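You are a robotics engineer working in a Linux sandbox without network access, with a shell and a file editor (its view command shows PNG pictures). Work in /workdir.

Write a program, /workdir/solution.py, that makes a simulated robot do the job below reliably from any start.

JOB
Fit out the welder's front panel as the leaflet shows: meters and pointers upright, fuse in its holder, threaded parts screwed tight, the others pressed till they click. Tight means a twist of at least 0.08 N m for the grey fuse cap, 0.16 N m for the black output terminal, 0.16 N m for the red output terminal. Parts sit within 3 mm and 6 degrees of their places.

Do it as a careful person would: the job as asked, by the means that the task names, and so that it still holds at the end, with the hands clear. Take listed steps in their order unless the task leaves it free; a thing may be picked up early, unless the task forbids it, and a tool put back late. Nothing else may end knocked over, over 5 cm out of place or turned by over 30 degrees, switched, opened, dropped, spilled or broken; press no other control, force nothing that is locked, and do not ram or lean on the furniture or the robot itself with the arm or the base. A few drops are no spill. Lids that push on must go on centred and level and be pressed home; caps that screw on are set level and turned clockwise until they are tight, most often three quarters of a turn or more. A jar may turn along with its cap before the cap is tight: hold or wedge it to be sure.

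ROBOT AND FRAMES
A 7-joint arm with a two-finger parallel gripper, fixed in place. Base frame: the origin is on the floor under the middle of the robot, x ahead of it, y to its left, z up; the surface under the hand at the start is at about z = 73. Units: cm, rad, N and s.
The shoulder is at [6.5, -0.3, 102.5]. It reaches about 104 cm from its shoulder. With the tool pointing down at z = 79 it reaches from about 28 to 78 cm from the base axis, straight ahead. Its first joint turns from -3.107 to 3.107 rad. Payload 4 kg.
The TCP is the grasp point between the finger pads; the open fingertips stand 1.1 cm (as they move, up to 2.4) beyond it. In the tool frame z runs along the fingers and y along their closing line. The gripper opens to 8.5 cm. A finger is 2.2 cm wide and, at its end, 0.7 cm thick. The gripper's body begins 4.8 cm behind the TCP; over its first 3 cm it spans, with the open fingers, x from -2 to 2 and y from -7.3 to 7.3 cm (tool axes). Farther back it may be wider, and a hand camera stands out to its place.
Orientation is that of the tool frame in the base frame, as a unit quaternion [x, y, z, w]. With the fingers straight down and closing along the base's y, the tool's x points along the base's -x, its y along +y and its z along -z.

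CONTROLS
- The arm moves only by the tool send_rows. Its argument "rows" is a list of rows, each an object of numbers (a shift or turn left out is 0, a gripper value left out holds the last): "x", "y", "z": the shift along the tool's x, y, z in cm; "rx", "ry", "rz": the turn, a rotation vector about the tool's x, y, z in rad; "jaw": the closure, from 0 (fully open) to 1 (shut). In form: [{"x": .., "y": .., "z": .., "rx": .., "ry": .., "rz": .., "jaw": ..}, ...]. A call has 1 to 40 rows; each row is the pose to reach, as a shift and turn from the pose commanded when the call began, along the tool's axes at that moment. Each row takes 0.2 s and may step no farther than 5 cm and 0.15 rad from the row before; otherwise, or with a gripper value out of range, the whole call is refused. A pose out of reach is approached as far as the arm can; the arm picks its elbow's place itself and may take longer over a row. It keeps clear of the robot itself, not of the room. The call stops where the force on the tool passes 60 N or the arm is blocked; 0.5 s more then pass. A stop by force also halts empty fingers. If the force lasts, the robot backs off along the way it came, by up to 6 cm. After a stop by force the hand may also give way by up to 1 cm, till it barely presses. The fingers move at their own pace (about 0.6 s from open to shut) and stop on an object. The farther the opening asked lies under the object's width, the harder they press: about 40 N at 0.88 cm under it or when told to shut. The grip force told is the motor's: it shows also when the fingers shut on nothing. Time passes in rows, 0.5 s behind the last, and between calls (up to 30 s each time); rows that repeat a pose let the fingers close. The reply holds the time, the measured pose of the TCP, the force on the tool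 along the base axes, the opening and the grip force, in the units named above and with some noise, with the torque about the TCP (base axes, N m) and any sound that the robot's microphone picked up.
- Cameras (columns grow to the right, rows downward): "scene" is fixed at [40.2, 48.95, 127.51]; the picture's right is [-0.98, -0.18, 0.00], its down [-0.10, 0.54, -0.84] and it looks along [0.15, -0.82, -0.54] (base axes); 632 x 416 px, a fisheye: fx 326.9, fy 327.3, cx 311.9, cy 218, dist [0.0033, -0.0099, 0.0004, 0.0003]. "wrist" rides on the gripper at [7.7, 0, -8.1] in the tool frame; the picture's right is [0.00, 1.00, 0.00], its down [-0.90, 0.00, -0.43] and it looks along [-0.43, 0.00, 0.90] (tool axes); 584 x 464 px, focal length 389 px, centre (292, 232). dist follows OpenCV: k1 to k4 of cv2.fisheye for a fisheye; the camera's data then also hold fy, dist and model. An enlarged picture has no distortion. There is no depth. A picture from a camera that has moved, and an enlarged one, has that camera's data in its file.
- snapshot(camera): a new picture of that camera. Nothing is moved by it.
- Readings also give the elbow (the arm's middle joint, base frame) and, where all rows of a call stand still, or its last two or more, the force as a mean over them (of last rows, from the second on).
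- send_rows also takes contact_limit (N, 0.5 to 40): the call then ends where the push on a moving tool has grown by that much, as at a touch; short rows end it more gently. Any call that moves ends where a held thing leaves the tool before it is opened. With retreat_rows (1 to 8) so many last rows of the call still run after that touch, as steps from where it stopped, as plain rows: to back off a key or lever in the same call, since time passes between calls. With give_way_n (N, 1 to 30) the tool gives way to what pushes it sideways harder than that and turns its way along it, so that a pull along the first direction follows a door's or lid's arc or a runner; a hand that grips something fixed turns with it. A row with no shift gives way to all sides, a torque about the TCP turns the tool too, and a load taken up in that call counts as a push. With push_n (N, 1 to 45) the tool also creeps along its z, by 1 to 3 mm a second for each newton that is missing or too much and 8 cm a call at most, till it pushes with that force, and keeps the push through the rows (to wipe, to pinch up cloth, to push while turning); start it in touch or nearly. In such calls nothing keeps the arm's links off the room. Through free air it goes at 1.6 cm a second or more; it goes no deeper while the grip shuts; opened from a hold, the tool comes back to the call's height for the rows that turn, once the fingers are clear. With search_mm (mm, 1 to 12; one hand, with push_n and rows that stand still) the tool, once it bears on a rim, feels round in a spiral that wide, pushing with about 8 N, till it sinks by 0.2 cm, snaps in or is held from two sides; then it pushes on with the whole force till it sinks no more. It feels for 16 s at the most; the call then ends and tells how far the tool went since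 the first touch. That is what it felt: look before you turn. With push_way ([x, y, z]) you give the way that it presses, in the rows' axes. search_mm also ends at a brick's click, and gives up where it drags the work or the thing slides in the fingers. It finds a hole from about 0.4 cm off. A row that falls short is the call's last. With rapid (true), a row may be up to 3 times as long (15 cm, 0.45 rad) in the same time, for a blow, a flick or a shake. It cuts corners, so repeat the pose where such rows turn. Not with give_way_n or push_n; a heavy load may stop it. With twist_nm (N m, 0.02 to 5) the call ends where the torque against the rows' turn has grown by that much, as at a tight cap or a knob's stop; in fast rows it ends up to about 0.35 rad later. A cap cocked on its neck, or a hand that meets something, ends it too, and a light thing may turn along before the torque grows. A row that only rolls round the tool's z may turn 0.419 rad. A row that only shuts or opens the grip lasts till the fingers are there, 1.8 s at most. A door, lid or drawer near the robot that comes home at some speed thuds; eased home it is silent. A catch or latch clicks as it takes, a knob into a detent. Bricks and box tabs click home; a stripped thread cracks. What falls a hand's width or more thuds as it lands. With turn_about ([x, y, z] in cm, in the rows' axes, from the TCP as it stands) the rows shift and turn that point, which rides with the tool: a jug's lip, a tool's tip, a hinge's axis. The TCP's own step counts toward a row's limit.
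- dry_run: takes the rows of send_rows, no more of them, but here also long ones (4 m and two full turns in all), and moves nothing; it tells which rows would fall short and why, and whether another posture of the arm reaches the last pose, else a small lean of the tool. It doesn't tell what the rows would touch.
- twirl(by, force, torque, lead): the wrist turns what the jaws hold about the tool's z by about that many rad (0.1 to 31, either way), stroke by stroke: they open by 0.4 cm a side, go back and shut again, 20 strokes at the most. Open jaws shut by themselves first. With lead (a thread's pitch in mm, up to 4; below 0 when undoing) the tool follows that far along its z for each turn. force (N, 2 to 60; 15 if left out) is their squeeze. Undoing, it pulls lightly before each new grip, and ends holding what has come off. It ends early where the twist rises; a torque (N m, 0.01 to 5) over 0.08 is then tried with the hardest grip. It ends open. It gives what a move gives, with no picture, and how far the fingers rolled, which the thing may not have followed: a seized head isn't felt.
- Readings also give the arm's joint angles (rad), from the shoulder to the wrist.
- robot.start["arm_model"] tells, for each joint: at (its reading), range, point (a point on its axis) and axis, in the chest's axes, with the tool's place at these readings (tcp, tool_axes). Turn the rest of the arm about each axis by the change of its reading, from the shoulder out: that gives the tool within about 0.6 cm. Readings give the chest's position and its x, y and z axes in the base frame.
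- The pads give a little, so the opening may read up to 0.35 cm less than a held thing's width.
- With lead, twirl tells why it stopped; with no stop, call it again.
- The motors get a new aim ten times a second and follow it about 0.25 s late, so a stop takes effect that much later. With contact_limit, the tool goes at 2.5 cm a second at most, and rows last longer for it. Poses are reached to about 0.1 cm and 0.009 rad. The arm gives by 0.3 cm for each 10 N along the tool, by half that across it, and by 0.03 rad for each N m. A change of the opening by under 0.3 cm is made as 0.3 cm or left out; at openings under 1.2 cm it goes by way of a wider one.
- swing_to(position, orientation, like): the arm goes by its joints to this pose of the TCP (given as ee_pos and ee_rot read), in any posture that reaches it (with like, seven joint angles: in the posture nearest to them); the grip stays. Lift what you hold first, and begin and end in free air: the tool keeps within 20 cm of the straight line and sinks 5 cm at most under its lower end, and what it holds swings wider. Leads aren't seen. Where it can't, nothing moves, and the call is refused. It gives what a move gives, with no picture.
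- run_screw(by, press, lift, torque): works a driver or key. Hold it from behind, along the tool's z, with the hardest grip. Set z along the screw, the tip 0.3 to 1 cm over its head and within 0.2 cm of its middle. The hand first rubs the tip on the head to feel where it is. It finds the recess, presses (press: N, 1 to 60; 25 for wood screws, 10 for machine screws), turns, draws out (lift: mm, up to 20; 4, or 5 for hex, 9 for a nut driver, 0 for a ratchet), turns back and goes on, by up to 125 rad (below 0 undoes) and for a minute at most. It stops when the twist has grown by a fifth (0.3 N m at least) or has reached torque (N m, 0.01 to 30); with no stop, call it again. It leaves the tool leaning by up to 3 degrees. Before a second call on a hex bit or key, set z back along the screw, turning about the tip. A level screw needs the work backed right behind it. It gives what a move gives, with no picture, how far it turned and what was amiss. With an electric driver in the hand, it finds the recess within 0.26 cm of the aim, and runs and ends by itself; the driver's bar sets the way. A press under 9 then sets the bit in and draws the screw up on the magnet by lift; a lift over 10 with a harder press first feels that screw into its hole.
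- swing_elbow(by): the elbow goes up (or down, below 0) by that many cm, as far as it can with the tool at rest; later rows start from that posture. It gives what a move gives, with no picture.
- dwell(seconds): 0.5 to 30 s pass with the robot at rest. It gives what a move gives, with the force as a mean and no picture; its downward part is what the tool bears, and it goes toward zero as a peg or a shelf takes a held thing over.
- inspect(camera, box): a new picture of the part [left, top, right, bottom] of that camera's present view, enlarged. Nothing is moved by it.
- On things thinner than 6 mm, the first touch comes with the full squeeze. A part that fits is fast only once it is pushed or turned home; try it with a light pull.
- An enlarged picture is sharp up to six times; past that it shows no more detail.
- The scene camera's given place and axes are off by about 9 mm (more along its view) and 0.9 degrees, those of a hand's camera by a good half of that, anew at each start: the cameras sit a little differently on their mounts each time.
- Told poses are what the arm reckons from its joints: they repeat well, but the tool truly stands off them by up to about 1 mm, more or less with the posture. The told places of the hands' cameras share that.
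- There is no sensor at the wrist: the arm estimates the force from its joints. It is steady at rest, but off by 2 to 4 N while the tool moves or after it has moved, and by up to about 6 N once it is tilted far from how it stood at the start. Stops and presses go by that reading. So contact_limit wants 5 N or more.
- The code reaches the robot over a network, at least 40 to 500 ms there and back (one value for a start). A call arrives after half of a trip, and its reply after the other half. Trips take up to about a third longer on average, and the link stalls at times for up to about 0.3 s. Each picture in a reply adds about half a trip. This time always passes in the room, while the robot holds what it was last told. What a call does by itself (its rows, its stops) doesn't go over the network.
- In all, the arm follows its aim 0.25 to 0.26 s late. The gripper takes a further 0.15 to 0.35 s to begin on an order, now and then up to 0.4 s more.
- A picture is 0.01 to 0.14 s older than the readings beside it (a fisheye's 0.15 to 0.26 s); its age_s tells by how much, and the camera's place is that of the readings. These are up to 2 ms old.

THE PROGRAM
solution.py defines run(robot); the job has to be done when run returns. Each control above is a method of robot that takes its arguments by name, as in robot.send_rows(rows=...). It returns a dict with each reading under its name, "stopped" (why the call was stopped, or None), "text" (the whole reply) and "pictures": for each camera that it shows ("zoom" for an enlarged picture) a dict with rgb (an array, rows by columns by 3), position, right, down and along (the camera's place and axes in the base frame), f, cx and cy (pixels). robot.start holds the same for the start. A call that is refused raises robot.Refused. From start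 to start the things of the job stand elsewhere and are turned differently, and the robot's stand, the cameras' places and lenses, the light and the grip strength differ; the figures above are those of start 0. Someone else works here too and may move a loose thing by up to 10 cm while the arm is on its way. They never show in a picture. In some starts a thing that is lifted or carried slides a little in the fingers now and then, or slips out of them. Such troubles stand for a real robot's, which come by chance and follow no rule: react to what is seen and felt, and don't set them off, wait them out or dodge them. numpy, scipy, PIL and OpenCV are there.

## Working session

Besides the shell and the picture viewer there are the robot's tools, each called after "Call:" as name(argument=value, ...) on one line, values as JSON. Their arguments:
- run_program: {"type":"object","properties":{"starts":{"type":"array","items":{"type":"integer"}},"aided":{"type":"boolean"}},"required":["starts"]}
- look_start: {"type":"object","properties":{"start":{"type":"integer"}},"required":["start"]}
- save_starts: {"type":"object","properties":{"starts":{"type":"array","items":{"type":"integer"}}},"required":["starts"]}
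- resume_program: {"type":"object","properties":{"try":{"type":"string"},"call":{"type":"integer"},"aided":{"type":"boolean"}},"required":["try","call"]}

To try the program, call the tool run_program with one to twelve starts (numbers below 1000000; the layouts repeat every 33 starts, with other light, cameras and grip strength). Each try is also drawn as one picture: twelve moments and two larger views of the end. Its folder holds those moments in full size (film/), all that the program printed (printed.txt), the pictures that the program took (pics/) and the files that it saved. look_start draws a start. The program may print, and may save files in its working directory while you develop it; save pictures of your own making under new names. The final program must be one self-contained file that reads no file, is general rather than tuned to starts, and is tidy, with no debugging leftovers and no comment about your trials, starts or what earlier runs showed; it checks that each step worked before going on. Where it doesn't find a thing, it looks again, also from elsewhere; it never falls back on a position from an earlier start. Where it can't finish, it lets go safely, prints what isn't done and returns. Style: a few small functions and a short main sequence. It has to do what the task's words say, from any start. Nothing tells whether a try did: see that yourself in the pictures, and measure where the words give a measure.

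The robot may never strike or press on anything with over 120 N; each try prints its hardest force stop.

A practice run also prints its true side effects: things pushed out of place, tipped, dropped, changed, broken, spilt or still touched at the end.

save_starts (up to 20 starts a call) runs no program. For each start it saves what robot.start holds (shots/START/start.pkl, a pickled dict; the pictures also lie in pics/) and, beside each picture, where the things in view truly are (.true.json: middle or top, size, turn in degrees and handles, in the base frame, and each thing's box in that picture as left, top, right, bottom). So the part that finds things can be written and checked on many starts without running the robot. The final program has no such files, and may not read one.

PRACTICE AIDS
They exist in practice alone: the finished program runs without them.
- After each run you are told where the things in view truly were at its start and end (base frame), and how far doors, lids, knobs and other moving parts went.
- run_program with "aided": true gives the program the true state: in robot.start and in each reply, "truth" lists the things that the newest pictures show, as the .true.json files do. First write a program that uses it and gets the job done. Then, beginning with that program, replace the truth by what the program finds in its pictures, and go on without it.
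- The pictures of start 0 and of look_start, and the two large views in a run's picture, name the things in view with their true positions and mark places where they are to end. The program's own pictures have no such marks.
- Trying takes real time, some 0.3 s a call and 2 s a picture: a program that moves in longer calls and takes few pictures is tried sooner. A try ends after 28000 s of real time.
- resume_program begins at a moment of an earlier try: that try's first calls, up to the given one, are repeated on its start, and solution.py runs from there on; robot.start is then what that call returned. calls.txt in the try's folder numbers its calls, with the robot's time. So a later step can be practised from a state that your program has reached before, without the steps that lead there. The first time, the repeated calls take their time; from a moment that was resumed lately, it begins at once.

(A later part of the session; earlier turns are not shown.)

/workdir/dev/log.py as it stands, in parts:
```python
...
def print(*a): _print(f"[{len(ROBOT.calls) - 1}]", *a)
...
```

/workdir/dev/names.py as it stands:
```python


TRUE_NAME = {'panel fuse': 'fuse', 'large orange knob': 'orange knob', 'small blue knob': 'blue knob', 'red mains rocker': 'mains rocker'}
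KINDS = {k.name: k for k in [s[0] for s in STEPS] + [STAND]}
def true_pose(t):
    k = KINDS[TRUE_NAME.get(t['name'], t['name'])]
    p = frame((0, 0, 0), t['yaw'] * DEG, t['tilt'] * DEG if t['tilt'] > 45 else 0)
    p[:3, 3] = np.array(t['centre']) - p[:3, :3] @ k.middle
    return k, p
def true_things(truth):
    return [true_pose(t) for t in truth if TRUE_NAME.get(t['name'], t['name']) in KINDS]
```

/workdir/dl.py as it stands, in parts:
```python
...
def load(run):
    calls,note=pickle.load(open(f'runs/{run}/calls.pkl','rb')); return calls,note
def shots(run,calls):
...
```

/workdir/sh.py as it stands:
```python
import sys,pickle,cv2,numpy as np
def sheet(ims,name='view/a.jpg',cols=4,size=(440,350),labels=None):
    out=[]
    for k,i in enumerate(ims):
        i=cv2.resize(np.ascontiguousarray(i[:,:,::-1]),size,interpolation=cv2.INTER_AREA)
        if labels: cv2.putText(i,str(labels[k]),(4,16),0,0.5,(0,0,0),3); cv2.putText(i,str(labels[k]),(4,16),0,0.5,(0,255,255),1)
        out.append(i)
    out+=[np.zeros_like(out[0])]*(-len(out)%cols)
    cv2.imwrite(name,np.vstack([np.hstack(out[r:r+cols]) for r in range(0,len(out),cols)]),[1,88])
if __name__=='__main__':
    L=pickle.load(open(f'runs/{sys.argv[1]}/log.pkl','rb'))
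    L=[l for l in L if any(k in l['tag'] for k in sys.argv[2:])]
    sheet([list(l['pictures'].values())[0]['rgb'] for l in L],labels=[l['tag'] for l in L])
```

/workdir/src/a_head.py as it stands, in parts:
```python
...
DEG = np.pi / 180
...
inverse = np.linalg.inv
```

Call:
run_program(starts=[104,112,113,114,117,118,119,120,121,122,123,124], aided=true)

```text
start 104: the program ran to its end; ended at 1165 s after 472 calls; force stops 0; side effects: none; picture: runs/029_start104/film.png
truly, at the start (base frame, cm): panel fuse middle [38.1, 42.9, 74.9], turned 46.0 degrees; square ammeter middle [20.2, 56.2, 74.5], turned -4.0 degrees; round voltmeter middle [69.1, 22.9, 74.5], turned 77.0 degrees; green pilot light middle [73.9, 12.2, 74.1], turned 179.0 degrees; yellow pilot light middle [29.5, 39.1, 74.1], turned -17.0 degrees; red pilot light middle [32.6, 22.0, 74.1], turned 158.0 degrees; large orange knob middle [53.1, 12.6, 74.0], turned -118.0 degrees; small blue knob middle [37.8, 14.2, 74.0], turned -93.0 degrees; small blue knob middle [66.8, 13.8, 74.0], turned 150.0 degrees; red mains rocker middle [24.3, 45.2, 74.5], turned 122.0 degrees; remote receptacle middle [20.4, 42.3, 74.3], turned -141.0 degrees; grey fuse cap middle [60.5, 17.2, 74.3], turned -109.0 degrees; black output terminal middle [42.5, 63.1, 74.6], turned -79.0 degrees; red output terminal middle [58.7, 7.8, 74.6], turned -83.0 degrees; fuse stand middle [24.4, 35.0, 73.8], turned -45.0 degrees; panel leaflet middle [72.6, 45.2, 86.3], turned -51.0 degrees
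truly, at the end (base frame, cm): square ammeter middle [51.3, 40.2, 76.7], turned -45.0 degrees; round voltmeter middle [57.8, 33.7, 76.7], turned -45.0 degrees; green pilot light middle [47.9, 36.8, 77.2], turned -84.0 degrees; yellow pilot light middle [51.2, 33.5, 77.2], turned -110.0 degrees; red pilot light middle [54.4, 30.3, 77.2], turned -168.0 degrees; large orange knob middle [47.2, 29.6, 78.2], turned -45.0 degrees; small blue knob middle [52.0, 24.7, 78.2], turned -44.0 degrees; small blue knob middle [42.4, 34.4, 78.2], turned -45.0 degrees; red mains rocker middle [39.2, 30.5, 76.9], turned -45.0 degrees; remote receptacle middle [48.2, 21.5, 76.9], turned -141.0 degrees; grey fuse cap middle [43.6, 25.9, 78.3], turned -106.0 degrees; black output terminal middle [36.7, 26.1, 77.0], turned -3.0 degrees; red output terminal middle [43.8, 19.0, 77.0], turned -79.0 degrees; panel leaflet middle [72.6, 45.2, 86.3], turned -51.0 degrees; fuse stand middle [24.4, 35.0, 73.8], turned -45.0 degrees
[214] yellow pilot light: it slipped out of the fingers
[243] yellow pilot light: it slipped out of the fingers
[384] mains rocker: it slipped out of the fingers
[416] blue knob: it slipped out of the fingers
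[472] real 744 cpu 121

start 112: the program ran to its end; ended at 1079 s after 424 calls; force stops 0; side effects: none; picture: runs/029_start112/film.png
truly, at the start (base frame, cm): panel fuse middle [43.5, 15.7, 74.9], turned -127.0 degrees; square ammeter middle [81.7, 33.8, 74.5], turned 3.0 degrees; round voltmeter middle [60.0, -16.5, 74.5], turned -93.0 degrees; green pilot light middle [53.1, -21.8, 74.1], turned -88.0 degrees; yellow pilot light middle [70.8, 16.3, 74.1], turned 130.0 degrees; red pilot light middle [86.5, 23.9, 74.1], turned -152.0 degrees; large orange knob middle [70.6, -26.5, 74.0], turned 2.0 degrees; small blue knob middle [44.7, -23.8, 74.0], turned -105.0 degrees; small blue knob middle [40.0, 5.7, 74.0], turned -173.0 degrees; red mains rocker middle [55.1, 37.0, 74.5], turned 138.0 degrees; remote receptacle middle [56.1, 30.1, 74.3], turned -112.0 degrees; grey fuse cap middle [58.8, -23.9, 74.3], turned -169.0 degrees; black output terminal middle [72.6, 28.8, 74.6], turned 35.0 degrees; red output terminal middle [42.9, -16.8, 74.6], turned -147.0 degrees
truly, at the end (base frame, cm): square ammeter middle [69.7, 7.1, 76.7], turned -90.0 degrees; round voltmeter middle [69.7, -2.1, 76.7], turned -90.0 degrees; green pilot light middle [64.9, 7.1, 77.2], turned 35.0 degrees; yellow pilot light middle [64.9, 2.5, 77.2], turned 135.0 degrees; red pilot light middle [64.9, -2.1, 77.2], turned 169.0 degrees; large orange knob middle [59.3, 2.5, 78.2], turned -90.0 degrees; small blue knob middle [59.3, 9.3, 78.2], turned -90.0 degrees; small blue knob middle [59.3, -4.3, 78.2], turned -90.0 degrees; red mains rocker middle [54.3, 8.9, 76.9], turned -90.0 degrees; remote receptacle middle [54.3, -3.9, 76.9], turned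 -111.0 degrees; grey fuse cap middle [54.1, 2.5, 78.3], turned -167.0 degrees; black output terminal middle [49.4, 7.5, 77.0], turned 83.0 degrees; red output terminal middle [49.4, -2.5, 77.0], turned -147.0 degrees; panel leaflet middle [91.5, -2.3, 86.3], turned -77.0 degrees; fuse stand middle [47.0, 22.5, 73.8], turned -90.0 degrees
[183] green pilot light: it slipped out of the fingers
[249] yellow pilot light: it slipped out of the fingers
[346] mains rocker: it sits badly in the fingers
[424] real 683 cpu 85

start 113: the program ran to its end; ended at 974 s after 382 calls; force stops 0; side effects: none; picture: runs/029_start113/film.png
truly, at the start (base frame, cm): panel fuse middle [37.8, 34.2, 74.9], turned -117.0 degrees; square ammeter middle [53.7, 39.7, 74.5], turned -156.0 degrees; round voltmeter middle [61.8, -10.6, 74.5], turned -54.0 degrees; green pilot light middle [47.0, -10.4, 74.1], turned 3.0 degrees; yellow pilot light middle [77.1, 33.4, 74.1], turned 143.0 degrees; red pilot light middle [60.0, 48.4, 74.1], turned -134.0 degrees; large orange knob middle [35.3, -6.1, 74.0], turned 156.0 degrees; small blue knob middle [36.6, 8.8, 74.0], turned -87.0 degrees; small blue knob middle [51.7, -9.2, 74.0], turned -87.0 degrees; red mains rocker middle [66.2, 56.1, 74.5], turned -149.0 degrees; remote receptacle middle [66.7, 45.0, 74.3], turned 56.0 degrees; grey fuse cap middle [54.3, -0.5, 74.3], turned -1.0 degrees; black output terminal middle [48.2, 32.3, 74.6], turned -164.0 degrees; red output terminal middle [42.3, -1.0, 74.6], turned -154.0 degrees
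truly, at the end (base frame, cm): square ammeter middle [64.7, 22.1, 76.7], turned -90.0 degrees; round voltmeter middle [64.7, 12.9, 76.7], turned -90.0 degrees; green pilot light middle [59.9, 22.1, 77.2], turned 175.0 degrees; yellow pilot light middle [59.9, 17.5, 77.2], turned 171.0 degrees; red pilot light middle [59.9, 12.9, 77.2], turned -169.0 degrees; large orange knob middle [54.3, 17.5, 78.2], turned -91.0 degrees; small blue knob middle [54.3, 10.7, 78.2], turned -90.0 degrees; small blue knob middle [54.3, 24.3, 78.2], turned -89.0 degrees; red mains rocker middle [49.3, 23.9, 76.9], turned -90.0 degrees; remote receptacle middle [49.3, 11.1, 76.9], turned 57.0 degrees; grey fuse cap middle [49.1, 17.5, 78.3], turned 2.0 degrees; black output terminal middle [44.4, 22.5, 77.0], turned -162.0 degrees; red output terminal middle [44.4, 12.5, 77.0], turned -148.0 degrees; panel leaflet middle [83.6, 8.2, 86.3], turned -93.0 degrees; fuse stand middle [42.0, 37.5, 73.8], turned -90.0 degrees
[296] mains rocker: it does not show between the fingers
[382] real 648 cpu 85

start 114: the program ran to its end; ended at 577 s after 185 calls; force stops 0; side effects: panel out red on the floor; picture: runs/029_start114/film.png
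truly, at the start (base frame, cm): panel fuse middle [45.9, -4.8, 74.9], turned -62.0 degrees; square ammeter middle [74.4, 36.8, 74.5], turned -79.0 degrees; round voltmeter middle [71.6, -17.3, 74.5], turned -91.0 degrees; green pilot light middle [54.6, -14.1, 74.1], turned -171.0 degrees; yellow pilot light middle [76.1, 22.9, 74.1], turned -49.0 degrees; red pilot light middle [58.0, 23.0, 74.1], turned 120.0 degrees; large orange knob middle [59.4, -24.7, 74.0], turned 5.0 degrees; small blue knob middle [61.7, -16.7, 74.0], turned -169.0 degrees; small blue knob middle [67.2, -24.2, 74.0], turned -73.0 degrees; red mains rocker middle [68.2, 28.0, 74.5], turned -6.0 degrees; remote receptacle middle [51.7, 37.3, 74.3], turned -10.0 degrees; grey fuse cap middle [47.0, -11.8, 74.3], turned -62.0 degrees; black output terminal middle [87.7, 25.9, 74.6], turned 110.0 degrees; red output terminal middle [48.9, -17.9, 74.6], turned 175.0 degrees
truly, at the end (base frame, cm): square ammeter middle [74.4, 36.8, 74.5], turned -79.0 degrees; round voltmeter middle [71.6, -17.3, 74.5], turned -91.0 degrees; green pilot light middle [54.6, -14.1, 74.1], turned -171.0 degrees; yellow pilot light middle [76.1, 22.9, 74.1], turned -49.0 degrees; red pilot light middle [58.0, 23.0, 74.1], turned 120.0 degrees; large orange knob middle [59.4, -24.7, 74.0], turned 5.0 degrees; small blue knob middle [61.7, -16.7, 74.0], turned -169.0 degrees; small blue knob middle [67.2, -24.2, 74.0], turned -73.0 degrees; red mains rocker middle [68.2, 28.0, 74.5], turned -6.0 degrees; remote receptacle middle [51.7, 37.3, 74.3], turned -10.0 degrees; grey fuse cap middle [59.1, 2.5, 78.3], turned -60.0 degrees; black output terminal middle [54.4, 7.5, 77.0], turned -175.0 degrees; red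 output terminal middle [55.2, -17.7, 1.6], turned -29.0 degrees; fuse stand middle [52.0, 22.5, 73.8], turned -90.0 degrees; panel leaflet middle [94.1, -1.8, 86.3], turned -81.0 degrees
[115] red output terminal: it slipped out of the fingers
[185] the red output terminal is nowhere to be seen
[185] Not fitted: red output terminal, square ammeter, round voltmeter, green pilot light, yellow pilot light, red pilot light, remote receptacle, mains rocker, blue knob, orange knob, blue knob
[185] real 587 cpu 154

start 117: the program ran to its end; ended at 960 s after 385 calls; force stops 0; side effects: none; picture: runs/029_start117/film.png
truly, at the start (base frame, cm): panel fuse middle [14.0, 59.3, 74.9], turned -39.0 degrees; square ammeter middle [-1.7, 67.4, 74.5], turned -131.0 degrees; round voltmeter middle [32.3, 20.4, 74.5], turned -84.0 degrees; green pilot light middle [37.8, 26.2, 74.1], turned 75.0 degrees; yellow pilot light middle [8.2, 64.6, 74.1], turned 128.0 degrees; red pilot light middle [-11.1, 68.7, 74.1], turned 65.0 degrees; large orange knob middle [46.1, 39.0, 74.0], turned -28.0 degrees; small blue knob middle [46.8, 49.5, 74.0], turned -53.0 degrees; small blue knob middle [32.0, 34.2, 74.0], turned -3.0 degrees; red mains rocker middle [27.1, 85.7, 74.5], turned 154.0 degrees; remote receptacle middle [6.6, 74.7, 74.3], turned -51.0 degrees; grey fuse cap middle [26.7, 28.2, 74.3], turned -52.0 degrees; black output terminal middle [20.5, 70.0, 74.6], turned -17.0 degrees; red output terminal middle [5.4, 47.2, 74.6], turned -161.0 degrees; fuse stand middle [3.2, 56.2, 73.8], turned -45.0 degrees
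truly, at the end (base frame, cm): square ammeter middle [30.1, 61.4, 76.7], turned -45.0 degrees; round voltmeter middle [36.6, 54.9, 76.7], turned -45.0 degrees; green pilot light middle [26.7, 58.0, 77.2], turned -138.0 degrees; yellow pilot light middle [30.0, 54.7, 77.2], turned -75.0 degrees; red pilot light middle [33.2, 51.5, 77.2], turned -128.0 degrees; large orange knob middle [26.0, 50.8, 78.2], turned -45.0 degrees; small blue knob middle [21.2, 55.6, 78.2], turned -45.0 degrees; small blue knob middle [30.8, 46.0, 78.2], turned -46.0 degrees; red mains rocker middle [18.0, 51.8, 76.9], turned -45.0 degrees; remote receptacle middle [27.0, 42.7, 76.9], turned -52.0 degrees; grey fuse cap middle [22.3, 47.1, 78.3], turned -50.0 degrees; black output terminal middle [15.5, 47.3, 77.0], turned -30.0 degrees; red output terminal middle [22.6, 40.2, 77.0], turned -129.0 degrees; panel leaflet middle [50.8, 67.6, 86.3], turned -44.0 degrees; fuse stand middle [3.2, 56.2, 73.8], turned -45.0 degrees
truly, parts that move: meter welder power switch turns from 0 (shut) to 60 (open) degrees: -0 at the start, -0 to -0 on the way, -0 at the end
[385] real 626 cpu 72

start 118: the program ran to its end; ended at 926 s after 372 calls; force stops 0; side effects: none; picture: runs/029_start118/film.png
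truly, at the start (base frame, cm): panel fuse middle [54.7, 26.8, 74.9], turned -150.0 degrees; square ammeter middle [69.9, 32.9, 74.5], turned 25.0 degrees; round voltmeter middle [67.3, -5.5, 74.5], turned -38.0 degrees; yellow pilot light middle [52.2, 37.8, 74.1], turned -141.0 degrees; red pilot light middle [63.8, 42.1, 74.1], turned 167.0 degrees; large orange knob middle [58.3, -4.5, 74.0], turned 156.0 degrees; small blue knob middle [53.3, -10.2, 74.0], turned 35.0 degrees; small blue knob middle [43.9, 18.4, 74.0], turned -53.0 degrees; red mains rocker middle [61.0, 30.9, 74.5], turned -120.0 degrees; remote receptacle middle [72.9, 44.3, 74.3], turned 41.0 degrees; grey fuse cap middle [43.5, -16.2, 74.3], turned -50.0 degrees; black output terminal middle [78.7, 32.1, 74.6], turned -166.0 degrees; red output terminal middle [47.0, -8.5, 74.6], turned 174.0 degrees; fuse stand middle [47.0, 32.5, 73.8], turned -90.0 degrees
truly, at the end (base frame, cm): square ammeter middle [69.7, 17.1, 76.7], turned -90.0 degrees; round voltmeter middle [69.7, 7.9, 76.7], turned -89.0 degrees; green pilot light middle [64.9, 17.1, 77.2], turned -178.0 degrees; yellow pilot light middle [64.9, 12.5, 77.2], turned 168.0 degrees; red pilot light middle [64.9, 7.9, 77.2], turned 163.0 degrees; large orange knob middle [59.3, 12.5, 78.2], turned -90.0 degrees; small blue knob middle [59.3, 19.3, 78.2], turned -90.0 degrees; small blue knob middle [59.3, 5.7, 78.2], turned -90.0 degrees; red mains rocker middle [54.3, 18.9, 76.9], turned -90.0 degrees; remote receptacle middle [54.3, 6.1, 76.9], turned 40.0 degrees; grey fuse cap middle [54.1, 12.5, 78.3], turned -48.0 degrees; black output terminal middle [49.4, 17.5, 77.0], turned -91.0 degrees; red output terminal middle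 [49.4, 7.5, 77.0], turned 175.0 degrees; fuse stand middle [47.0, 32.5, 73.8], turned -90.0 degrees; panel leaflet middle [93.6, 3.4, 86.3], turned -93.0 degrees
[372] real 615 cpu 72

start 119: the program ran to its end; ended at 978 s after 357 calls; force stops 0; side effects: none; picture: runs/029_start119/film.png
truly, at the start (base frame, cm): panel fuse middle [66.3, 12.5, 74.9], turned 13.0 degrees; square ammeter middle [58.5, 24.9, 74.5], turned 146.0 degrees; round voltmeter middle [61.0, -30.6, 74.5], turned 129.0 degrees; green pilot light middle [53.1, -23.5, 74.1], turned 70.0 degrees; yellow pilot light middle [63.8, 17.4, 74.1], turned -180.0 degrees; red pilot light middle [42.0, 29.0, 74.1], turned 148.0 degrees; large orange knob middle [59.1, -16.1, 74.0], turned -164.0 degrees; small blue knob middle [34.4, -23.9, 74.0], turned -76.0 degrees; small blue knob middle [51.2, -18.7, 74.0], turned -64.0 degrees; red mains rocker middle [43.9, 38.6, 74.5], turned -143.0 degrees; remote receptacle middle [70.1, 21.3, 74.3], turned -17.0 degrees; grey fuse cap middle [34.5, -16.0, 74.3], turned -174.0 degrees; black output terminal middle [31.2, 5.8, 74.6], turned 178.0 degrees; red output terminal middle [42.5, -18.0, 74.6], turned 40.0 degrees; fuse stand middle [37.0, 22.5, 73.8], turned -90.0 degrees
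truly, at the end (base frame, cm): square ammeter middle [59.7, 7.1, 76.8], turned -90.0 degrees; round voltmeter middle [59.7, -2.1, 76.7], turned -89.0 degrees; green pilot light middle [54.9, 7.1, 77.2], turned 143.0 degrees; yellow pilot light middle [54.9, 2.5, 77.2], turned -94.0 degrees; red pilot light middle [54.9, -2.1, 77.3], turned 176.0 degrees; large orange knob middle [49.3, 2.5, 78.2], turned -90.0 degrees; small blue knob middle [49.3, 9.3, 78.2], turned -90.0 degrees; small blue knob middle [49.3, -4.3, 78.2], turned -90.0 degrees; red mains rocker middle [44.3, 8.9, 76.9], turned -89.0 degrees; remote receptacle middle [44.3, -3.9, 76.9], turned -16.0 degrees; grey fuse cap middle [44.1, 2.5, 78.3], turned 142.0 degrees; black output terminal middle [39.4, 7.5, 77.0], turned 134.0 degrees; red output terminal middle [39.4, -2.5, 77.0], turned 10.0 degrees; panel leaflet middle [78.6, -6.6, 86.3], turned -89.0 degrees; fuse stand middle [37.0, 22.5, 73.8], turned -90.0 degrees
[357] real 617 cpu 72

start 120: the program ran to its end; ended at 993 s after 408 calls; force stops 0; side effects: none; picture: runs/029_start120/film.png
truly, at the start (base frame, cm): panel fuse middle [57.9, 29.6, 74.9], turned 101.0 degrees; square ammeter middle [64.8, 44.3, 74.5], turned -156.0 degrees; round voltmeter middle [49.6, -12.0, 74.5], turned 108.0 degrees; green pilot light middle [60.1, -22.2, 74.1], turned -107.0 degrees; yellow pilot light middle [61.1, 21.1, 74.1], turned -126.0 degrees; red pilot light middle [56.5, 21.0, 74.1], turned 3.0 degrees; large orange knob middle [74.8, -15.7, 74.0], turned -6.0 degrees; small blue knob middle [68.3, -23.8, 74.0], turned -80.0 degrees; small blue knob middle [69.5, -13.3, 74.0], turned 107.0 degrees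; red mains rocker middle [79.1, 34.7, 74.5], turned 63.0 degrees; remote receptacle middle [69.7, 22.1, 74.3], turned -49.0 degrees; grey fuse cap middle [76.9, -7.4, 74.3], turned -92.0 degrees; black output terminal middle [48.8, 10.5, 74.6], turned 113.0 degrees; red output terminal middle [60.5, -9.8, 74.6], turned 150.0 degrees
truly, at the end (base frame, cm): square ammeter middle [74.7, 12.1, 76.7], turned -90.0 degrees; round voltmeter middle [74.7, 2.9, 76.7], turned -91.0 degrees; green pilot light middle [69.9, 12.1, 77.2], turned -168.0 degrees; yellow pilot light middle [69.9, 7.5, 77.2], turned -168.0 degrees; red pilot light middle [69.9, 2.9, 77.2], turned 150.0 degrees; large orange knob middle [64.3, 7.5, 78.2], turned -90.0 degrees; small blue knob middle [64.3, 0.7, 78.2], turned -90.0 degrees; small blue knob middle [64.3, 14.3, 78.2], turned -90.0 degrees; red mains rocker middle [59.3, 13.9, 76.9], turned -90.0 degrees; remote receptacle middle [59.3, 1.1, 76.9], turned -139.0 degrees; grey fuse cap middle [59.1, 7.5, 78.3], turned -90.0 degrees; black output terminal middle [54.4, 12.5, 77.0], turned 68.0 degrees; red output terminal middle [54.4, 2.5, 77.0], turned -161.0 degrees; panel leaflet middle [94.6, 4.4, 86.3], turned -84.0 degrees; fuse stand middle [52.0, 27.5, 73.8], turned -90.0 degrees
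[408] real 690 cpu 89

start 121: the program ran to its end; ended at 1026 s after 391 calls; force stops 0; side effects: none; picture: runs/029_start121/film.png
truly, at the start (base frame, cm): panel fuse middle [62.3, -3.6, 74.9], turned -117.0 degrees; square ammeter middle [55.3, 49.4, 74.5], turned 132.0 degrees; round voltmeter middle [49.6, 2.8, 74.5], turned 162.0 degrees; green pilot light middle [66.6, 1.6, 74.1], turned 179.0 degrees; yellow pilot light middle [57.3, 30.0, 74.1], turned 34.0 degrees; red pilot light middle [28.7, 37.6, 74.1], turned -11.0 degrees; large orange knob middle [75.4, -10.1, 74.0], turned 165.0 degrees; small blue knob middle [81.8, 10.5, 74.0], turned -106.0 degrees; small blue knob middle [77.0, 7.4, 74.0], turned 98.0 degrees; red mains rocker middle [55.3, 37.2, 74.5], turned 86.0 degrees; remote receptacle middle [48.4, 24.5, 74.3], turned 32.0 degrees; grey fuse cap middle [85.4, -2.1, 74.3], turned 122.0 degrees; black output terminal middle [30.4, 20.1, 74.6], turned 122.0 degrees; red output terminal middle [68.3, -15.2, 74.6], turned -83.0 degrees; fuse stand middle [38.5, 20.9, 73.8], turned -45.0 degrees
truly, at the end (base frame, cm): square ammeter middle [65.5, 26.0, 76.7], turned -45.0 degrees; round voltmeter middle [72.0, 19.5, 76.7], turned -45.0 degrees; green pilot light middle [62.1, 22.7, 77.2], turned -130.0 degrees; yellow pilot light middle [65.3, 19.4, 77.2], turned 80.0 degrees; red pilot light middle [68.6, 16.1, 77.2], turned -135.0 degrees; large orange knob middle [61.4, 15.4, 78.2], turned -45.0 degrees; small blue knob middle [66.2, 10.6, 78.2], turned -45.0 degrees; small blue knob middle [56.6, 20.2, 78.2], turned -44.0 degrees; red mains rocker middle [53.3, 16.4, 76.9], turned -46.0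 degrees; remote receptacle middle [62.3, 7.4, 77.0], turned 62.0 degrees; grey fuse cap middle [57.7, 11.8, 78.3], turned 79.0 degrees; black output terminal middle [50.8, 12.0, 77.0], turned 154.0 degrees; red output terminal middle [57.9, 4.9, 77.0], turned -83.0 degrees; panel leaflet middle [90.9, 29.6, 86.3], turned -40.0 degrees; fuse stand middle [38.5, 20.9, 73.8], turned -45.0 degrees
[391] real 680 cpu 101

start 122: the program ran to its end; ended at 930 s after 391 calls; force stops 0; side effects: none; picture: runs/029_start122/film.png
truly, at the start (base frame, cm): panel fuse middle [52.9, -13.6, 74.9], turned -150.0 degrees; square ammeter middle [68.4, -24.8, 74.5], turned -128.0 degrees; round voltmeter middle [45.6, -50.6, 74.5], turned 48.0 degrees; green pilot light middle [33.0, -35.3, 74.1], turned 133.0 degrees; yellow pilot light middle [82.3, -20.6, 74.1], turned 155.0 degrees; red pilot light middle [73.6, -20.0, 74.1], turned 76.0 degrees; large orange knob middle [36.7, -56.0, 74.0], turned 147.0 degrees; small blue knob middle [27.1, -34.2, 74.0], turned -121.0 degrees; small blue knob middle [22.6, -47.0, 74.0], turned -59.0 degrees; red mains rocker middle [64.0, -18.6, 74.5], turned -77.0 degrees; remote receptacle middle [59.0, 0.0, 74.3], turned 1.0 degrees; grey fuse cap middle [19.8, -35.7, 74.3], turned -81.0 degrees; black output terminal middle [43.1, -8.8, 74.6], turned 0.0 degrees; red output terminal middle [31.4, -45.1, 74.6], turned -125.0 degrees; panel leaflet middle [64.4, -55.4, 86.3], turned -135.0 degrees
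truly, at the end (base frame, cm): square ammeter middle [57.8, -33.6, 76.7], turned -135.0 degrees; round voltmeter middle [51.3, -40.2, 76.7], turned -134.0 degrees; green pilot light middle [54.5, -30.3, 77.2], turned 165.0 degrees; yellow pilot light middle [51.2, -33.5, 77.2], turned 122.0 degrees; red pilot light middle [47.9, -36.8, 77.2], turned 121.0 degrees; large orange knob middle [47.2, -29.5, 78.2], turned -135.0 degrees; small blue knob middle [52.0, -24.7, 78.2], turned -135.0 degrees; small blue knob middle [42.4, -34.4, 78.2], turned -135.0 degrees; red mains rocker middle [48.2, -21.5, 76.9], turned -135.0 degrees; remote receptacle middle [39.2, -30.5, 76.9], turned 2.0 degrees; grey fuse cap middle [43.6, -25.9, 78.3], turned -79.0 degrees; black output terminal middle [43.8, -19.0, 77.0], turned -14.0 degrees; red output terminal middle [36.7, -26.1, 77.0], turned -154.0 degrees; panel leaflet middle [64.4, -55.4, 86.3], turned -135.0 degrees
[98] red output terminal: it does not show between the fingers
[178] green pilot light: it does not show between the fingers
[391] real 642 cpu 82

start 123: the program ran to its end; ended at 955 s after 400 calls; force stops 0; side effects: none; picture: runs/029_start123/film.png
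truly, at the start (base frame, cm): panel fuse middle [17.4, 53.9, 74.9], turned -107.0 degrees; square ammeter middle [26.3, 62.3, 74.5], turned 84.0 degrees; round voltmeter middle [55.7, 36.4, 74.5], turned -3.0 degrees; green pilot light middle [51.7, 43.1, 74.1], turned 1.0 degrees; yellow pilot light middle [26.6, 76.2, 74.1], turned 122.0 degrees; red pilot light middle [16.9, 62.9, 74.1], turned 31.0 degrees; large orange knob middle [43.6, 14.2, 74.0], turned -86.0 degrees; small blue knob middle [61.9, 32.8, 74.0], turned 177.0 degrees; small blue knob middle [35.8, 21.3, 74.0], turned -58.0 degrees; red mains rocker middle [4.9, 66.1, 74.5], turned -118.0 degrees; remote receptacle middle [14.9, 76.6, 74.3], turned -82.0 degrees; grey fuse cap middle [26.1, 24.1, 74.3], turned 103.0 degrees; black output terminal middle [35.4, 69.9, 74.6], turned 30.0 degrees; red output terminal middle [48.8, 27.7, 74.6], turned 100.0 degrees; fuse stand middle [10.2, 49.1, 73.8], turned -45.0 degrees
truly, at the end (base frame, cm): square ammeter middle [37.2, 54.3, 76.7], turned -45.0 degrees; round voltmeter middle [43.7, 47.8, 76.7], turned -45.0 degrees; green pilot light middle [33.8, 50.9, 77.2], turned -123.0 degrees; yellow pilot light middle [37.0, 47.7, 77.2], turned -159.0 degrees; red pilot light middle [40.3, 44.4, 77.2], turned -162.0 degrees; large orange knob middle [33.1, 43.7, 78.2], turned -45.0 degrees; small blue knob middle [28.3, 48.5, 78.2], turned -44.0 degrees; small blue knob middle [37.9, 38.9, 78.2], turned -45.0 degrees; red mains rocker middle [25.0, 44.7, 76.9], turned -45.0 degrees; remote receptacle middle [34.1, 35.7, 76.9], turned -67.0 degrees; grey fuse cap middle [29.4, 40.0, 78.3], turned 106.0 degrees; black output terminal middle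 [22.5, 40.2, 77.0], turned 91.0 degrees; red output terminal middle [29.6, 33.2, 77.0], turned 103.0 degrees; panel leaflet middle [62.1, 57.5, 86.3], turned -42.0 degrees; fuse stand middle [10.2, 49.1, 73.8], turned -45.0 degrees
[400] real 636 cpu 90

start 124: the program ran to its end; ended at 873 s after 342 calls; force stops 0; side effects: none; picture: runs/029_start124/film.png
truly, at the start (base frame, cm): panel fuse middle [55.1, 17.4, 74.9], turned -66.0 degrees; square ammeter middle [54.3, 30.0, 74.5], turned 165.0 degrees; round voltmeter middle [64.5, -16.3, 74.5], turned -117.0 degrees; green pilot light middle [57.9, -20.3, 74.1], turned -6.0 degrees; yellow pilot light middle [48.3, 42.5, 74.1], turned 173.0 degrees; red pilot light middle [68.3, 44.8, 74.1], turned -123.0 degrees; large orange knob middle [53.1, -26.6, 74.0], turned 67.0 degrees; small blue knob middle [43.8, -18.7, 74.0], turned -114.0 degrees; small blue knob middle [73.1, -26.9, 74.0], turned 25.0 degrees; red mains rocker middle [66.7, 19.2, 74.5], turned -164.0 degrees; remote receptacle middle [60.4, 36.8, 74.3], turned 16.0 degrees; grey fuse cap middle [42.2, -1.2, 74.3], turned 99.0 degrees; black output terminal middle [43.6, 30.1, 74.6], turned 178.0 degrees; red output terminal middle [40.9, 10.5, 74.6], turned 124.0 degrees; fuse stand middle [47.0, 22.5, 73.8], turned -90.0 degrees
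truly, at the end (base frame, cm): square ammeter middle [69.7, 7.1, 76.7], turned -90.0 degrees; round voltmeter middle [69.7, -2.1, 76.7], turned -89.0 degrees; green pilot light middle [64.9, 7.1, 77.2], turned 170.0 degrees; yellow pilot light middle [64.9, 2.5, 77.2], turned -92.0 degrees; red pilot light middle [64.9, -2.1, 77.2], turned -179.0 degrees; large orange knob middle [59.3, 2.5, 78.2], turned -90.0 degrees; small blue knob middle [59.3, -4.3, 78.2], turned -90.0 degrees; small blue knob middle [59.3, 9.3, 78.2], turned -91.0 degrees; red mains rocker middle [54.3, 8.9, 76.9], turned -90.0 degrees; remote receptacle middle [54.3, -3.9, 76.9], turned 15.0 degrees; grey fuse cap middle [54.1, 2.5, 78.3], turned 101.0 degrees; black output terminal middle [49.4, 7.5, 77.0], turned 179.0 degrees; red output terminal middle [49.4, -2.5, 77.0], turned 96.0 degrees; fuse stand middle [47.0, 22.5, 73.8], turned -90.0 degrees; panel leaflet middle [93.6, -4.0, 86.3], turned -95.0 degrees
[342] real 571 cpu 67
```

```bash
cd /workdir && export OMP_NUM_THREADS=1 && python3 tr.py 029_start114 106 122 && python3 - <<'E'
from dl import *
calls,note=load('029_start114')
for i in range(109,124):
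    r=calls[i][2]
    print(i,calls[i][0],r.get('time_s'),r.get('gripper_force'),[(t['centre'],t['tilt']) for t in r.get('truth',[]) if 'red out' in t['name']], [l for l in r.get('text','').split('\n') if 'heard' in l or 'stopped' in l])
E
```

```text
106 aim_at t345 [48.78 -17.97 85.14] y-60 t-0 g8.51 Fz0  T[48.9 -17.9 74.6] 175 0 
   grip [ 48.92 -18.02  77.13] [-60.   0.] 3.84 None
108 take t348 [48.89 -18.03 82.07] y-60 t-0 g5.45 Fz1  T[48.9 -17.9 74.6] 175 0 
109 take t351 [48.88 -17.94 77.13] y-60 t-0 g5.45 Fz-1  T[48.9 -17.9 74.6] 175 0 
111 set_gap t352 [48.86 -17.94 77.16] y-60 t-0 g3.73 Fz-1  T[48.9 -17.9 74.6] 175 0 
112 lift t354 [48.86 -17.94 84.3] y-60 t-0 g3.73 Fz-1  T[48.9 -17.9 81.7] 175 0 
113 line_up t356 [50.97 -11.83 84.26] y-60 t-0 g3.53 Fz2 heard: thud thud stop 3: the held thing left the to T[29.1 -17.0 9.6] 4 166 
114 wait t357 [50.97 -11.85 84.29] y-60 t-0 g3.53 Fz2 heard: thud T[55.2 -17.7 1.6] -29 180 
115 set_gap t358 [50.97 -11.85 84.29] y-60 t-0 g4.52 Fz2  T[55.2 -17.7 1.6] -29 180 
116 straighten t360 [51.01 -11.83 99.35] y-60 t-0 g4.52 Fz0  T[55.2 -17.7 1.6] -29 180 
117 straighten t362 [52.42 -12.21 107.96] y-60 t0 g8.51 Fz-0  T[55.2 -17.7 1.6] -29 180 
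118 straighten t365 [52.43 -12.24 107.98] y-15 t0 g8.51 Fz-0  T[55.2 -17.7 1.6] -29 180 
119 search t366 [47.57 -10.94 94.41] y-15 t26 g8.51 Fz0  T[55.2 -17.7 1.6] -29 180 
121 search t373 [47.46 2.96 94.36] y4 t26 g8.51 Fz1  T[55.2 -17.7 1.6] -29 180 
109 send_rows 350.6 0.0 [([48.9, -17.9, 74.6], 0)] []
110 snapshot None None [([48.9, -17.9, 74.6], 0)] []
111 send_rows 352.4 16.5 [([48.9, -17.9, 74.6], 0)] []
112 send_rows 354.5 16.9 [([48.9, -17.9, 81.7], 0)] []
113 send_rows 355.9 0.0 [([29.1, -17.0, 9.6], 166)] ['heard: thud, thud', 'stopped in row 3: the held thing left the tool; the commanded pose is now the measured one']
114 dwell 357.1 0.0 [([55.2, -17.7, 1.6], 180)] ['heard: thud']
115 send_rows 358.4 0.1 [([55.2, -17.7, 1.6], 180)] []
116 send_rows 360.0 0.2 [([55.2, -17.7, 1.6], 180)] []
117 send_rows 361.5 0.0 [([55.2, -17.7, 1.6], 180)] []
118 swing_to 364.6 0.1 [([55.2, -17.7, 1.6], 180)] []
119 send_rows 366.5 0.0 [([55.2, -17.7, 1.6], 180)] []
120 snapshot None None [([55.2, -17.7, 1.6], 180)] []
121 send_rows 373.3 0.1 [([55.2, -17.7, 1.6], 180)] []
122 snapshot None None [([55.2, -17.7, 1.6], 180)] []
123 send_rows 381.2 0.1 [([55.2, -17.7, 1.6], 180)] []
```

```bash
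cd /workdir && export OMP_NUM_THREADS=1 && cat > t50.py <<'E'
"all real slips: where the part ended"
from dl import *
import re
rows=[]
for d in sorted(glob.glob('runs/0[1-9]*_start*')):
    run=d[5:]
    if run<(sys.argv[1] if len(sys.argv)>1 else '014') or not os.path.exists(d+'/calls.pkl'): continue
    txt=open(d+'/printed.txt').read()
    if 'DROPPED' in txt: continue
    ks=[(int(m[1]),m[2]) for m in re.finditer(r'\[(\d+)\] (.*): it slipped',txt)]
    if not ks: continue
    calls,note=load(run)
    def T(i,name):
        r=calls[i][2]; tr=[t for t in r.get('truth',[]) if TRUE_NAME.get(t['name'],t['name'])==name]
        if 'ee_pos' in r: tr.sort(key=lambda t:np.linalg.norm(np.array(t['centre'])-r['ee_pos']))
        return tr[0] if tr else None
    for k,name in ks:
        j=k
        while calls[j-1][2].get('gripper_force',0)<4: j-=1
        r=calls[j][2]; b=calls[j-1][2]; e=T(k+3,name); t0=T(j-1,name)
        R=Rotation.from_quat(r['ee_rot']).as_matrix(); tilt=np.arctan2(R[2,0],-R[2,2])/DEG
        rows.append((name.split()[-1],f"{run} {calls[j][3].split('|')[1].split('<')[0][:6]} tooltilt{tilt:.0f} lean{t0 and t0['tilt']} held{b['finger_gap']:.2f} F{b['gripper_force']:.0f} -> g{r['finger_gap']:.2f} z{r['ee_pos'][2]:.0f} moved{np.linalg.norm(np.subtract(r['ee_pos'],b['ee_pos'])[:2]):.0f} | "+(f"away {np.linalg.norm(np.subtract(e['centre'],r['ee_pos'])[:2]):.0f} z{e['centre'][2]:.0f} tilt{e['tilt']}" if e else '-')+(' thud' if 'thud' in r['text'] else '')))
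for n,s in sorted(rows): print(n[:6],s)
E
python3 t50.py
```

```text
ammete 017_start3 lift tooltilt-0 lean0 held5.59 F21 -> g5.20 z84 moved0 | away 2 z74 tilt0
ammete 025_start16 lift tooltilt0 lean0 held5.59 F19 -> g5.21 z84 moved0 | away 3 z74 tilt0
cap 016_start22 travel tooltilt20 lean0 held2.44 F19 -> g2.16 z80 moved52 | away 14 z74 tilt0
knob 029_start104 travel tooltilt0 lean0 held2.41 F18 -> g2.05 z83 moved12 | away 2 z74 tilt0
light 014_start3 lift tooltilt-0 lean0 held2.00 F25 -> g1.89 z84 moved0 | away 2 z74 tilt96
light 016_start29 lift tooltilt-0 lean0 held2.00 F16 -> g1.85 z81 moved0 | away 0 z74 tilt0
light 019_start19 lift tooltilt-0 lean0 held2.00 F25 -> g1.52 z84 moved0 | away 7 z74 tilt96
light 019_start19 lift tooltilt0 lean0 held1.95 F22 -> g1.52 z84 moved0 | away 3 z74 tilt96
light 019_start19 travel tooltilt0 lean2 held2.08 F20 -> g1.84 z84 moved14 | away 5 z74 tilt90
light 019_start6 wait tooltilt0 lean95 held2.24 F23 -> g2.60 z75 moved0 | away 1 z74 tilt96
light 019_start9 set_do tooltilt20 lean94 held2.83 F21 -> g2.52 z78 moved0 | away 3 z74 tilt96
light 019_start9 travel tooltilt0 lean94 held2.81 F16 -> g2.48 z81 moved2 | away 7 z74 tilt96
light 025_start13 travel tooltilt47 lean96 held2.16 F19 -> g1.92 z80 moved5 | away 15 z74 tilt96
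light 025_start16 lift tooltilt-0 lean3 held2.11 F17 -> g1.80 z84 moved0 | away 7 z74 tilt96
light 025_start16 travel tooltilt-30 lean94 held2.88 F19 -> g2.64 z83 moved14 | away 3 z74 tilt96
light 026_start21 set_do tooltilt-30 lean96 held2.63 F19 -> g3.13 z76 moved0 | away 1 z74 tilt96
light 028_start110 travel tooltilt-0 lean0 held2.02 F19 -> g1.37 z84 moved10 | away 5 z74 tilt0
light 029_start104 lift tooltilt0 lean94 held2.81 F18 -> g2.74 z83 moved0 | away 28 z74 tilt96
light 029_start104 wait tooltilt20 lean96 held2.16 F37 -> g2.16 z76 moved0 | away 1 z74 tilt96
light 029_start112 lift tooltilt0 lean0 held2.00 F18 -> g1.40 z84 moved0 | away 0 z74 tilt0
light 029_start112 travel tooltilt-1 lean96 held2.20 F18 -> g1.80 z82 moved1 | away 5 z74 tilt96
recept 017_start29 lift tooltilt-0 lean0 held2.77 F17 -> g2.48 z84 moved0 | away 0 z74 tilt0
recept 017_start29 travel tooltilt0 lean0 held2.81 F17 -> g2.41 z84 moved10 | away 14 z74 tilt73
recept 018_start10 lift tooltilt-36 lean180 held2.76 F18 -> g2.48 z83 moved0 | away 1 z74 tilt180
recept 018_start10 lift tooltilt0 lean0 held2.76 F20 -> g2.39 z84 moved0 | away 6 z74 tilt180
recept 025_start31 lift tooltilt0 lean0 held2.76 F17 -> g2.40 z84 moved0 | away 2 z74 tilt73
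rocker 016_start29 lift tooltilt0 lean0 held3.33 F18 -> g2.85 z84 moved0 | away 0 z74 tilt0
rocker 016_start29 set_do tooltilt-0 lean0 held3.29 F17 -> g3.26 z79 moved0 | away 0 z74 tilt0
rocker 025_start13 travel tooltilt0 lean0 held2.60 F19 -> g2.13 z84 moved21 | away 3 z74 tilt0
rocker 025_start23 travel tooltilt1 lean0 held3.29 F23 -> g2.79 z84 moved10 | away 6 z74 tilt77
rocker 026_start21 travel tooltilt-0 lean0 held3.28 F20 -> g2.84 z84 moved5 | away 1 z74 tilt0
rocker 029_start104 travel tooltilt-0 lean0 held3.31 F19 -> g2.84 z84 moved12 | away 2 z74 tilt0
termin 018_start8 lift tooltilt-0 lean0 held3.71 F17 -> g3.49 z84 moved0 | away 2 z75 tilt63
termin 024_start21 lift tooltilt-0 lean0 held3.82 F20 -> g3.35 z84 moved0 | away 8 z75 tilt180
termin 025_start1 lift tooltilt20 lean0 held3.77 F18 -> g3.51 z84 moved0 | away 2 z75 tilt63
termin 028_start104 set_do tooltilt20 lean1 held3.82 F19 -> g3.74 z79 moved0 | away 34 z66 tilt40
termin 028_start106 lift tooltilt0 lean0 held3.81 F16 -> g3.48 z84 moved0 | away 8 z75 tilt180
termin 028_start110 lift tooltilt-0 lean0 held3.74 F18 -> g3.13 z84 moved0 | away 9 z75 tilt180
termin 029_start114 travel tooltilt-0 lean0 held3.73 F17 -> g3.53 z84 moved6 | away 7 z2 tilt180 thud
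voltme 014_start3 lift tooltilt0 lean0 held5.20 F16 -> g4.83 z84 moved0 | away 4 z75 tilt73
voltme 026_start18 lift tooltilt0 lean0 held5.17 F17 -> g4.81 z84 moved0 | away 1 z74 tilt0
voltme 028_start110 travel tooltilt10 lean0 held5.15 F18 -> g4.75 z84 moved18 | away 6 z75 tilt11
```

```bash
cd /workdir && export OMP_NUM_THREADS=1 && python3 - <<'E'
import pickle,glob,json,numpy as np
vals=set(); zs=set()
for s in range(33):
    st=pickle.load(open(f'shots/{s}/start.pkl','rb'))
    vals.add((tuple(np.round(st['chest position'],0)),tuple(np.round(st['arm_model']['joints'][1]['point'],0)) if 'joints' in st['arm_model'] else str(list(st['arm_model']))))
    for f in glob.glob(f'shots/{s}/**/*.true.json',recursive=True):
        for t in json.load(open(f)) if isinstance(json.load(open(f)),list) else json.load(open(f)).get('things',[]):
            if 'ammeter' in t['name']: zs.add(t['centre'][2])
print(len(vals),list(vals)[:4],zs)
E
awk 'length>120{print FILENAME":"FNR": "length}' src/*_*.py; python3 -m pyflakes solution.py 2>&1 | head
```

```text
1 [((np.float64(-0.0), np.float64(-0.0), np.float64(102.0)), "['at', 'range', 'point', 'axis', 'slides', 'tcp', 'tool_axes']")] {74.5}
src/b_arm.py:128: 125
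src/c_view.py:36: 123
src/e_parts.py:43: 132
src/e_parts.py:68: 121
src/e_parts.py:70: 124
src/e_parts.py:73: 121
src/f_plan.py:161: 132
src/f_plan.py:177: 123
src/g_see.py:40: 124
src/g_see.py:71: 124
src/g_see.py:82: 122
src/g_see.py:239: 128
src/g_see.py:249: 123
src/h_bench.py:62: 146
src/h_bench.py:77: 128
src/h_bench.py:90: 123
src/h_bench.py:130: 123
src/h_bench.py:131: 126
src/i_work.py:74: 121
src/i_work.py:172: 122
src/j_main.py:9: 126
python3.13: No module named pyflakes
```

```bash
cd /workdir && export OMP_NUM_THREADS=1 && python3 - <<'E'
from dl import *
for run,k in (('026_start32',313),('028_start128',311),('029_start112',346),('028_start110',218)):
    calls,note=load(run)
    for m in note:
        if m[0]=='see_held' and k-3<=m[1]<=k:
            name,h0,h1=m[2]; d=inverse(h0)@h1
            j=m[1]-1; r=calls[j][2]
            t=[t for t in r['truth'] if TRUE_NAME.get(t['name'],t['name'])==name]
            print(run,name,'change',np.round(d[:3,3],2),np.round(Rotation.from_matrix(d[:3,:3]).as_rotvec()/DEG,1),'truth',[(x['centre'],x['tilt'],x['yaw']) for x in t],r['ee_pos'],r['finger_gap'])
E
```

```text
026_start32 mains rocker change [0.02 0.   0.06] [0.  0.  1.1] truth [([54.3, 23.8, 81.7], 0, -90.0)] [54.37, 23.76, 84.37] 2.6
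028_start128 mains rocker change [-0.    0.    0.05] [ 0.  0. -0.] truth [([59.4, 13.9, 81.8], 0, -90.0)] [59.38, 13.92, 84.44] 2.61
028_start110 round voltmeter change [-0.24 -0.24  0.31] [-5.7  5.7  0. ] truth [([64.7, 40.8, 82.1], 11, -46.0)] [64.58, 40.8, 84.55] 5.18
```

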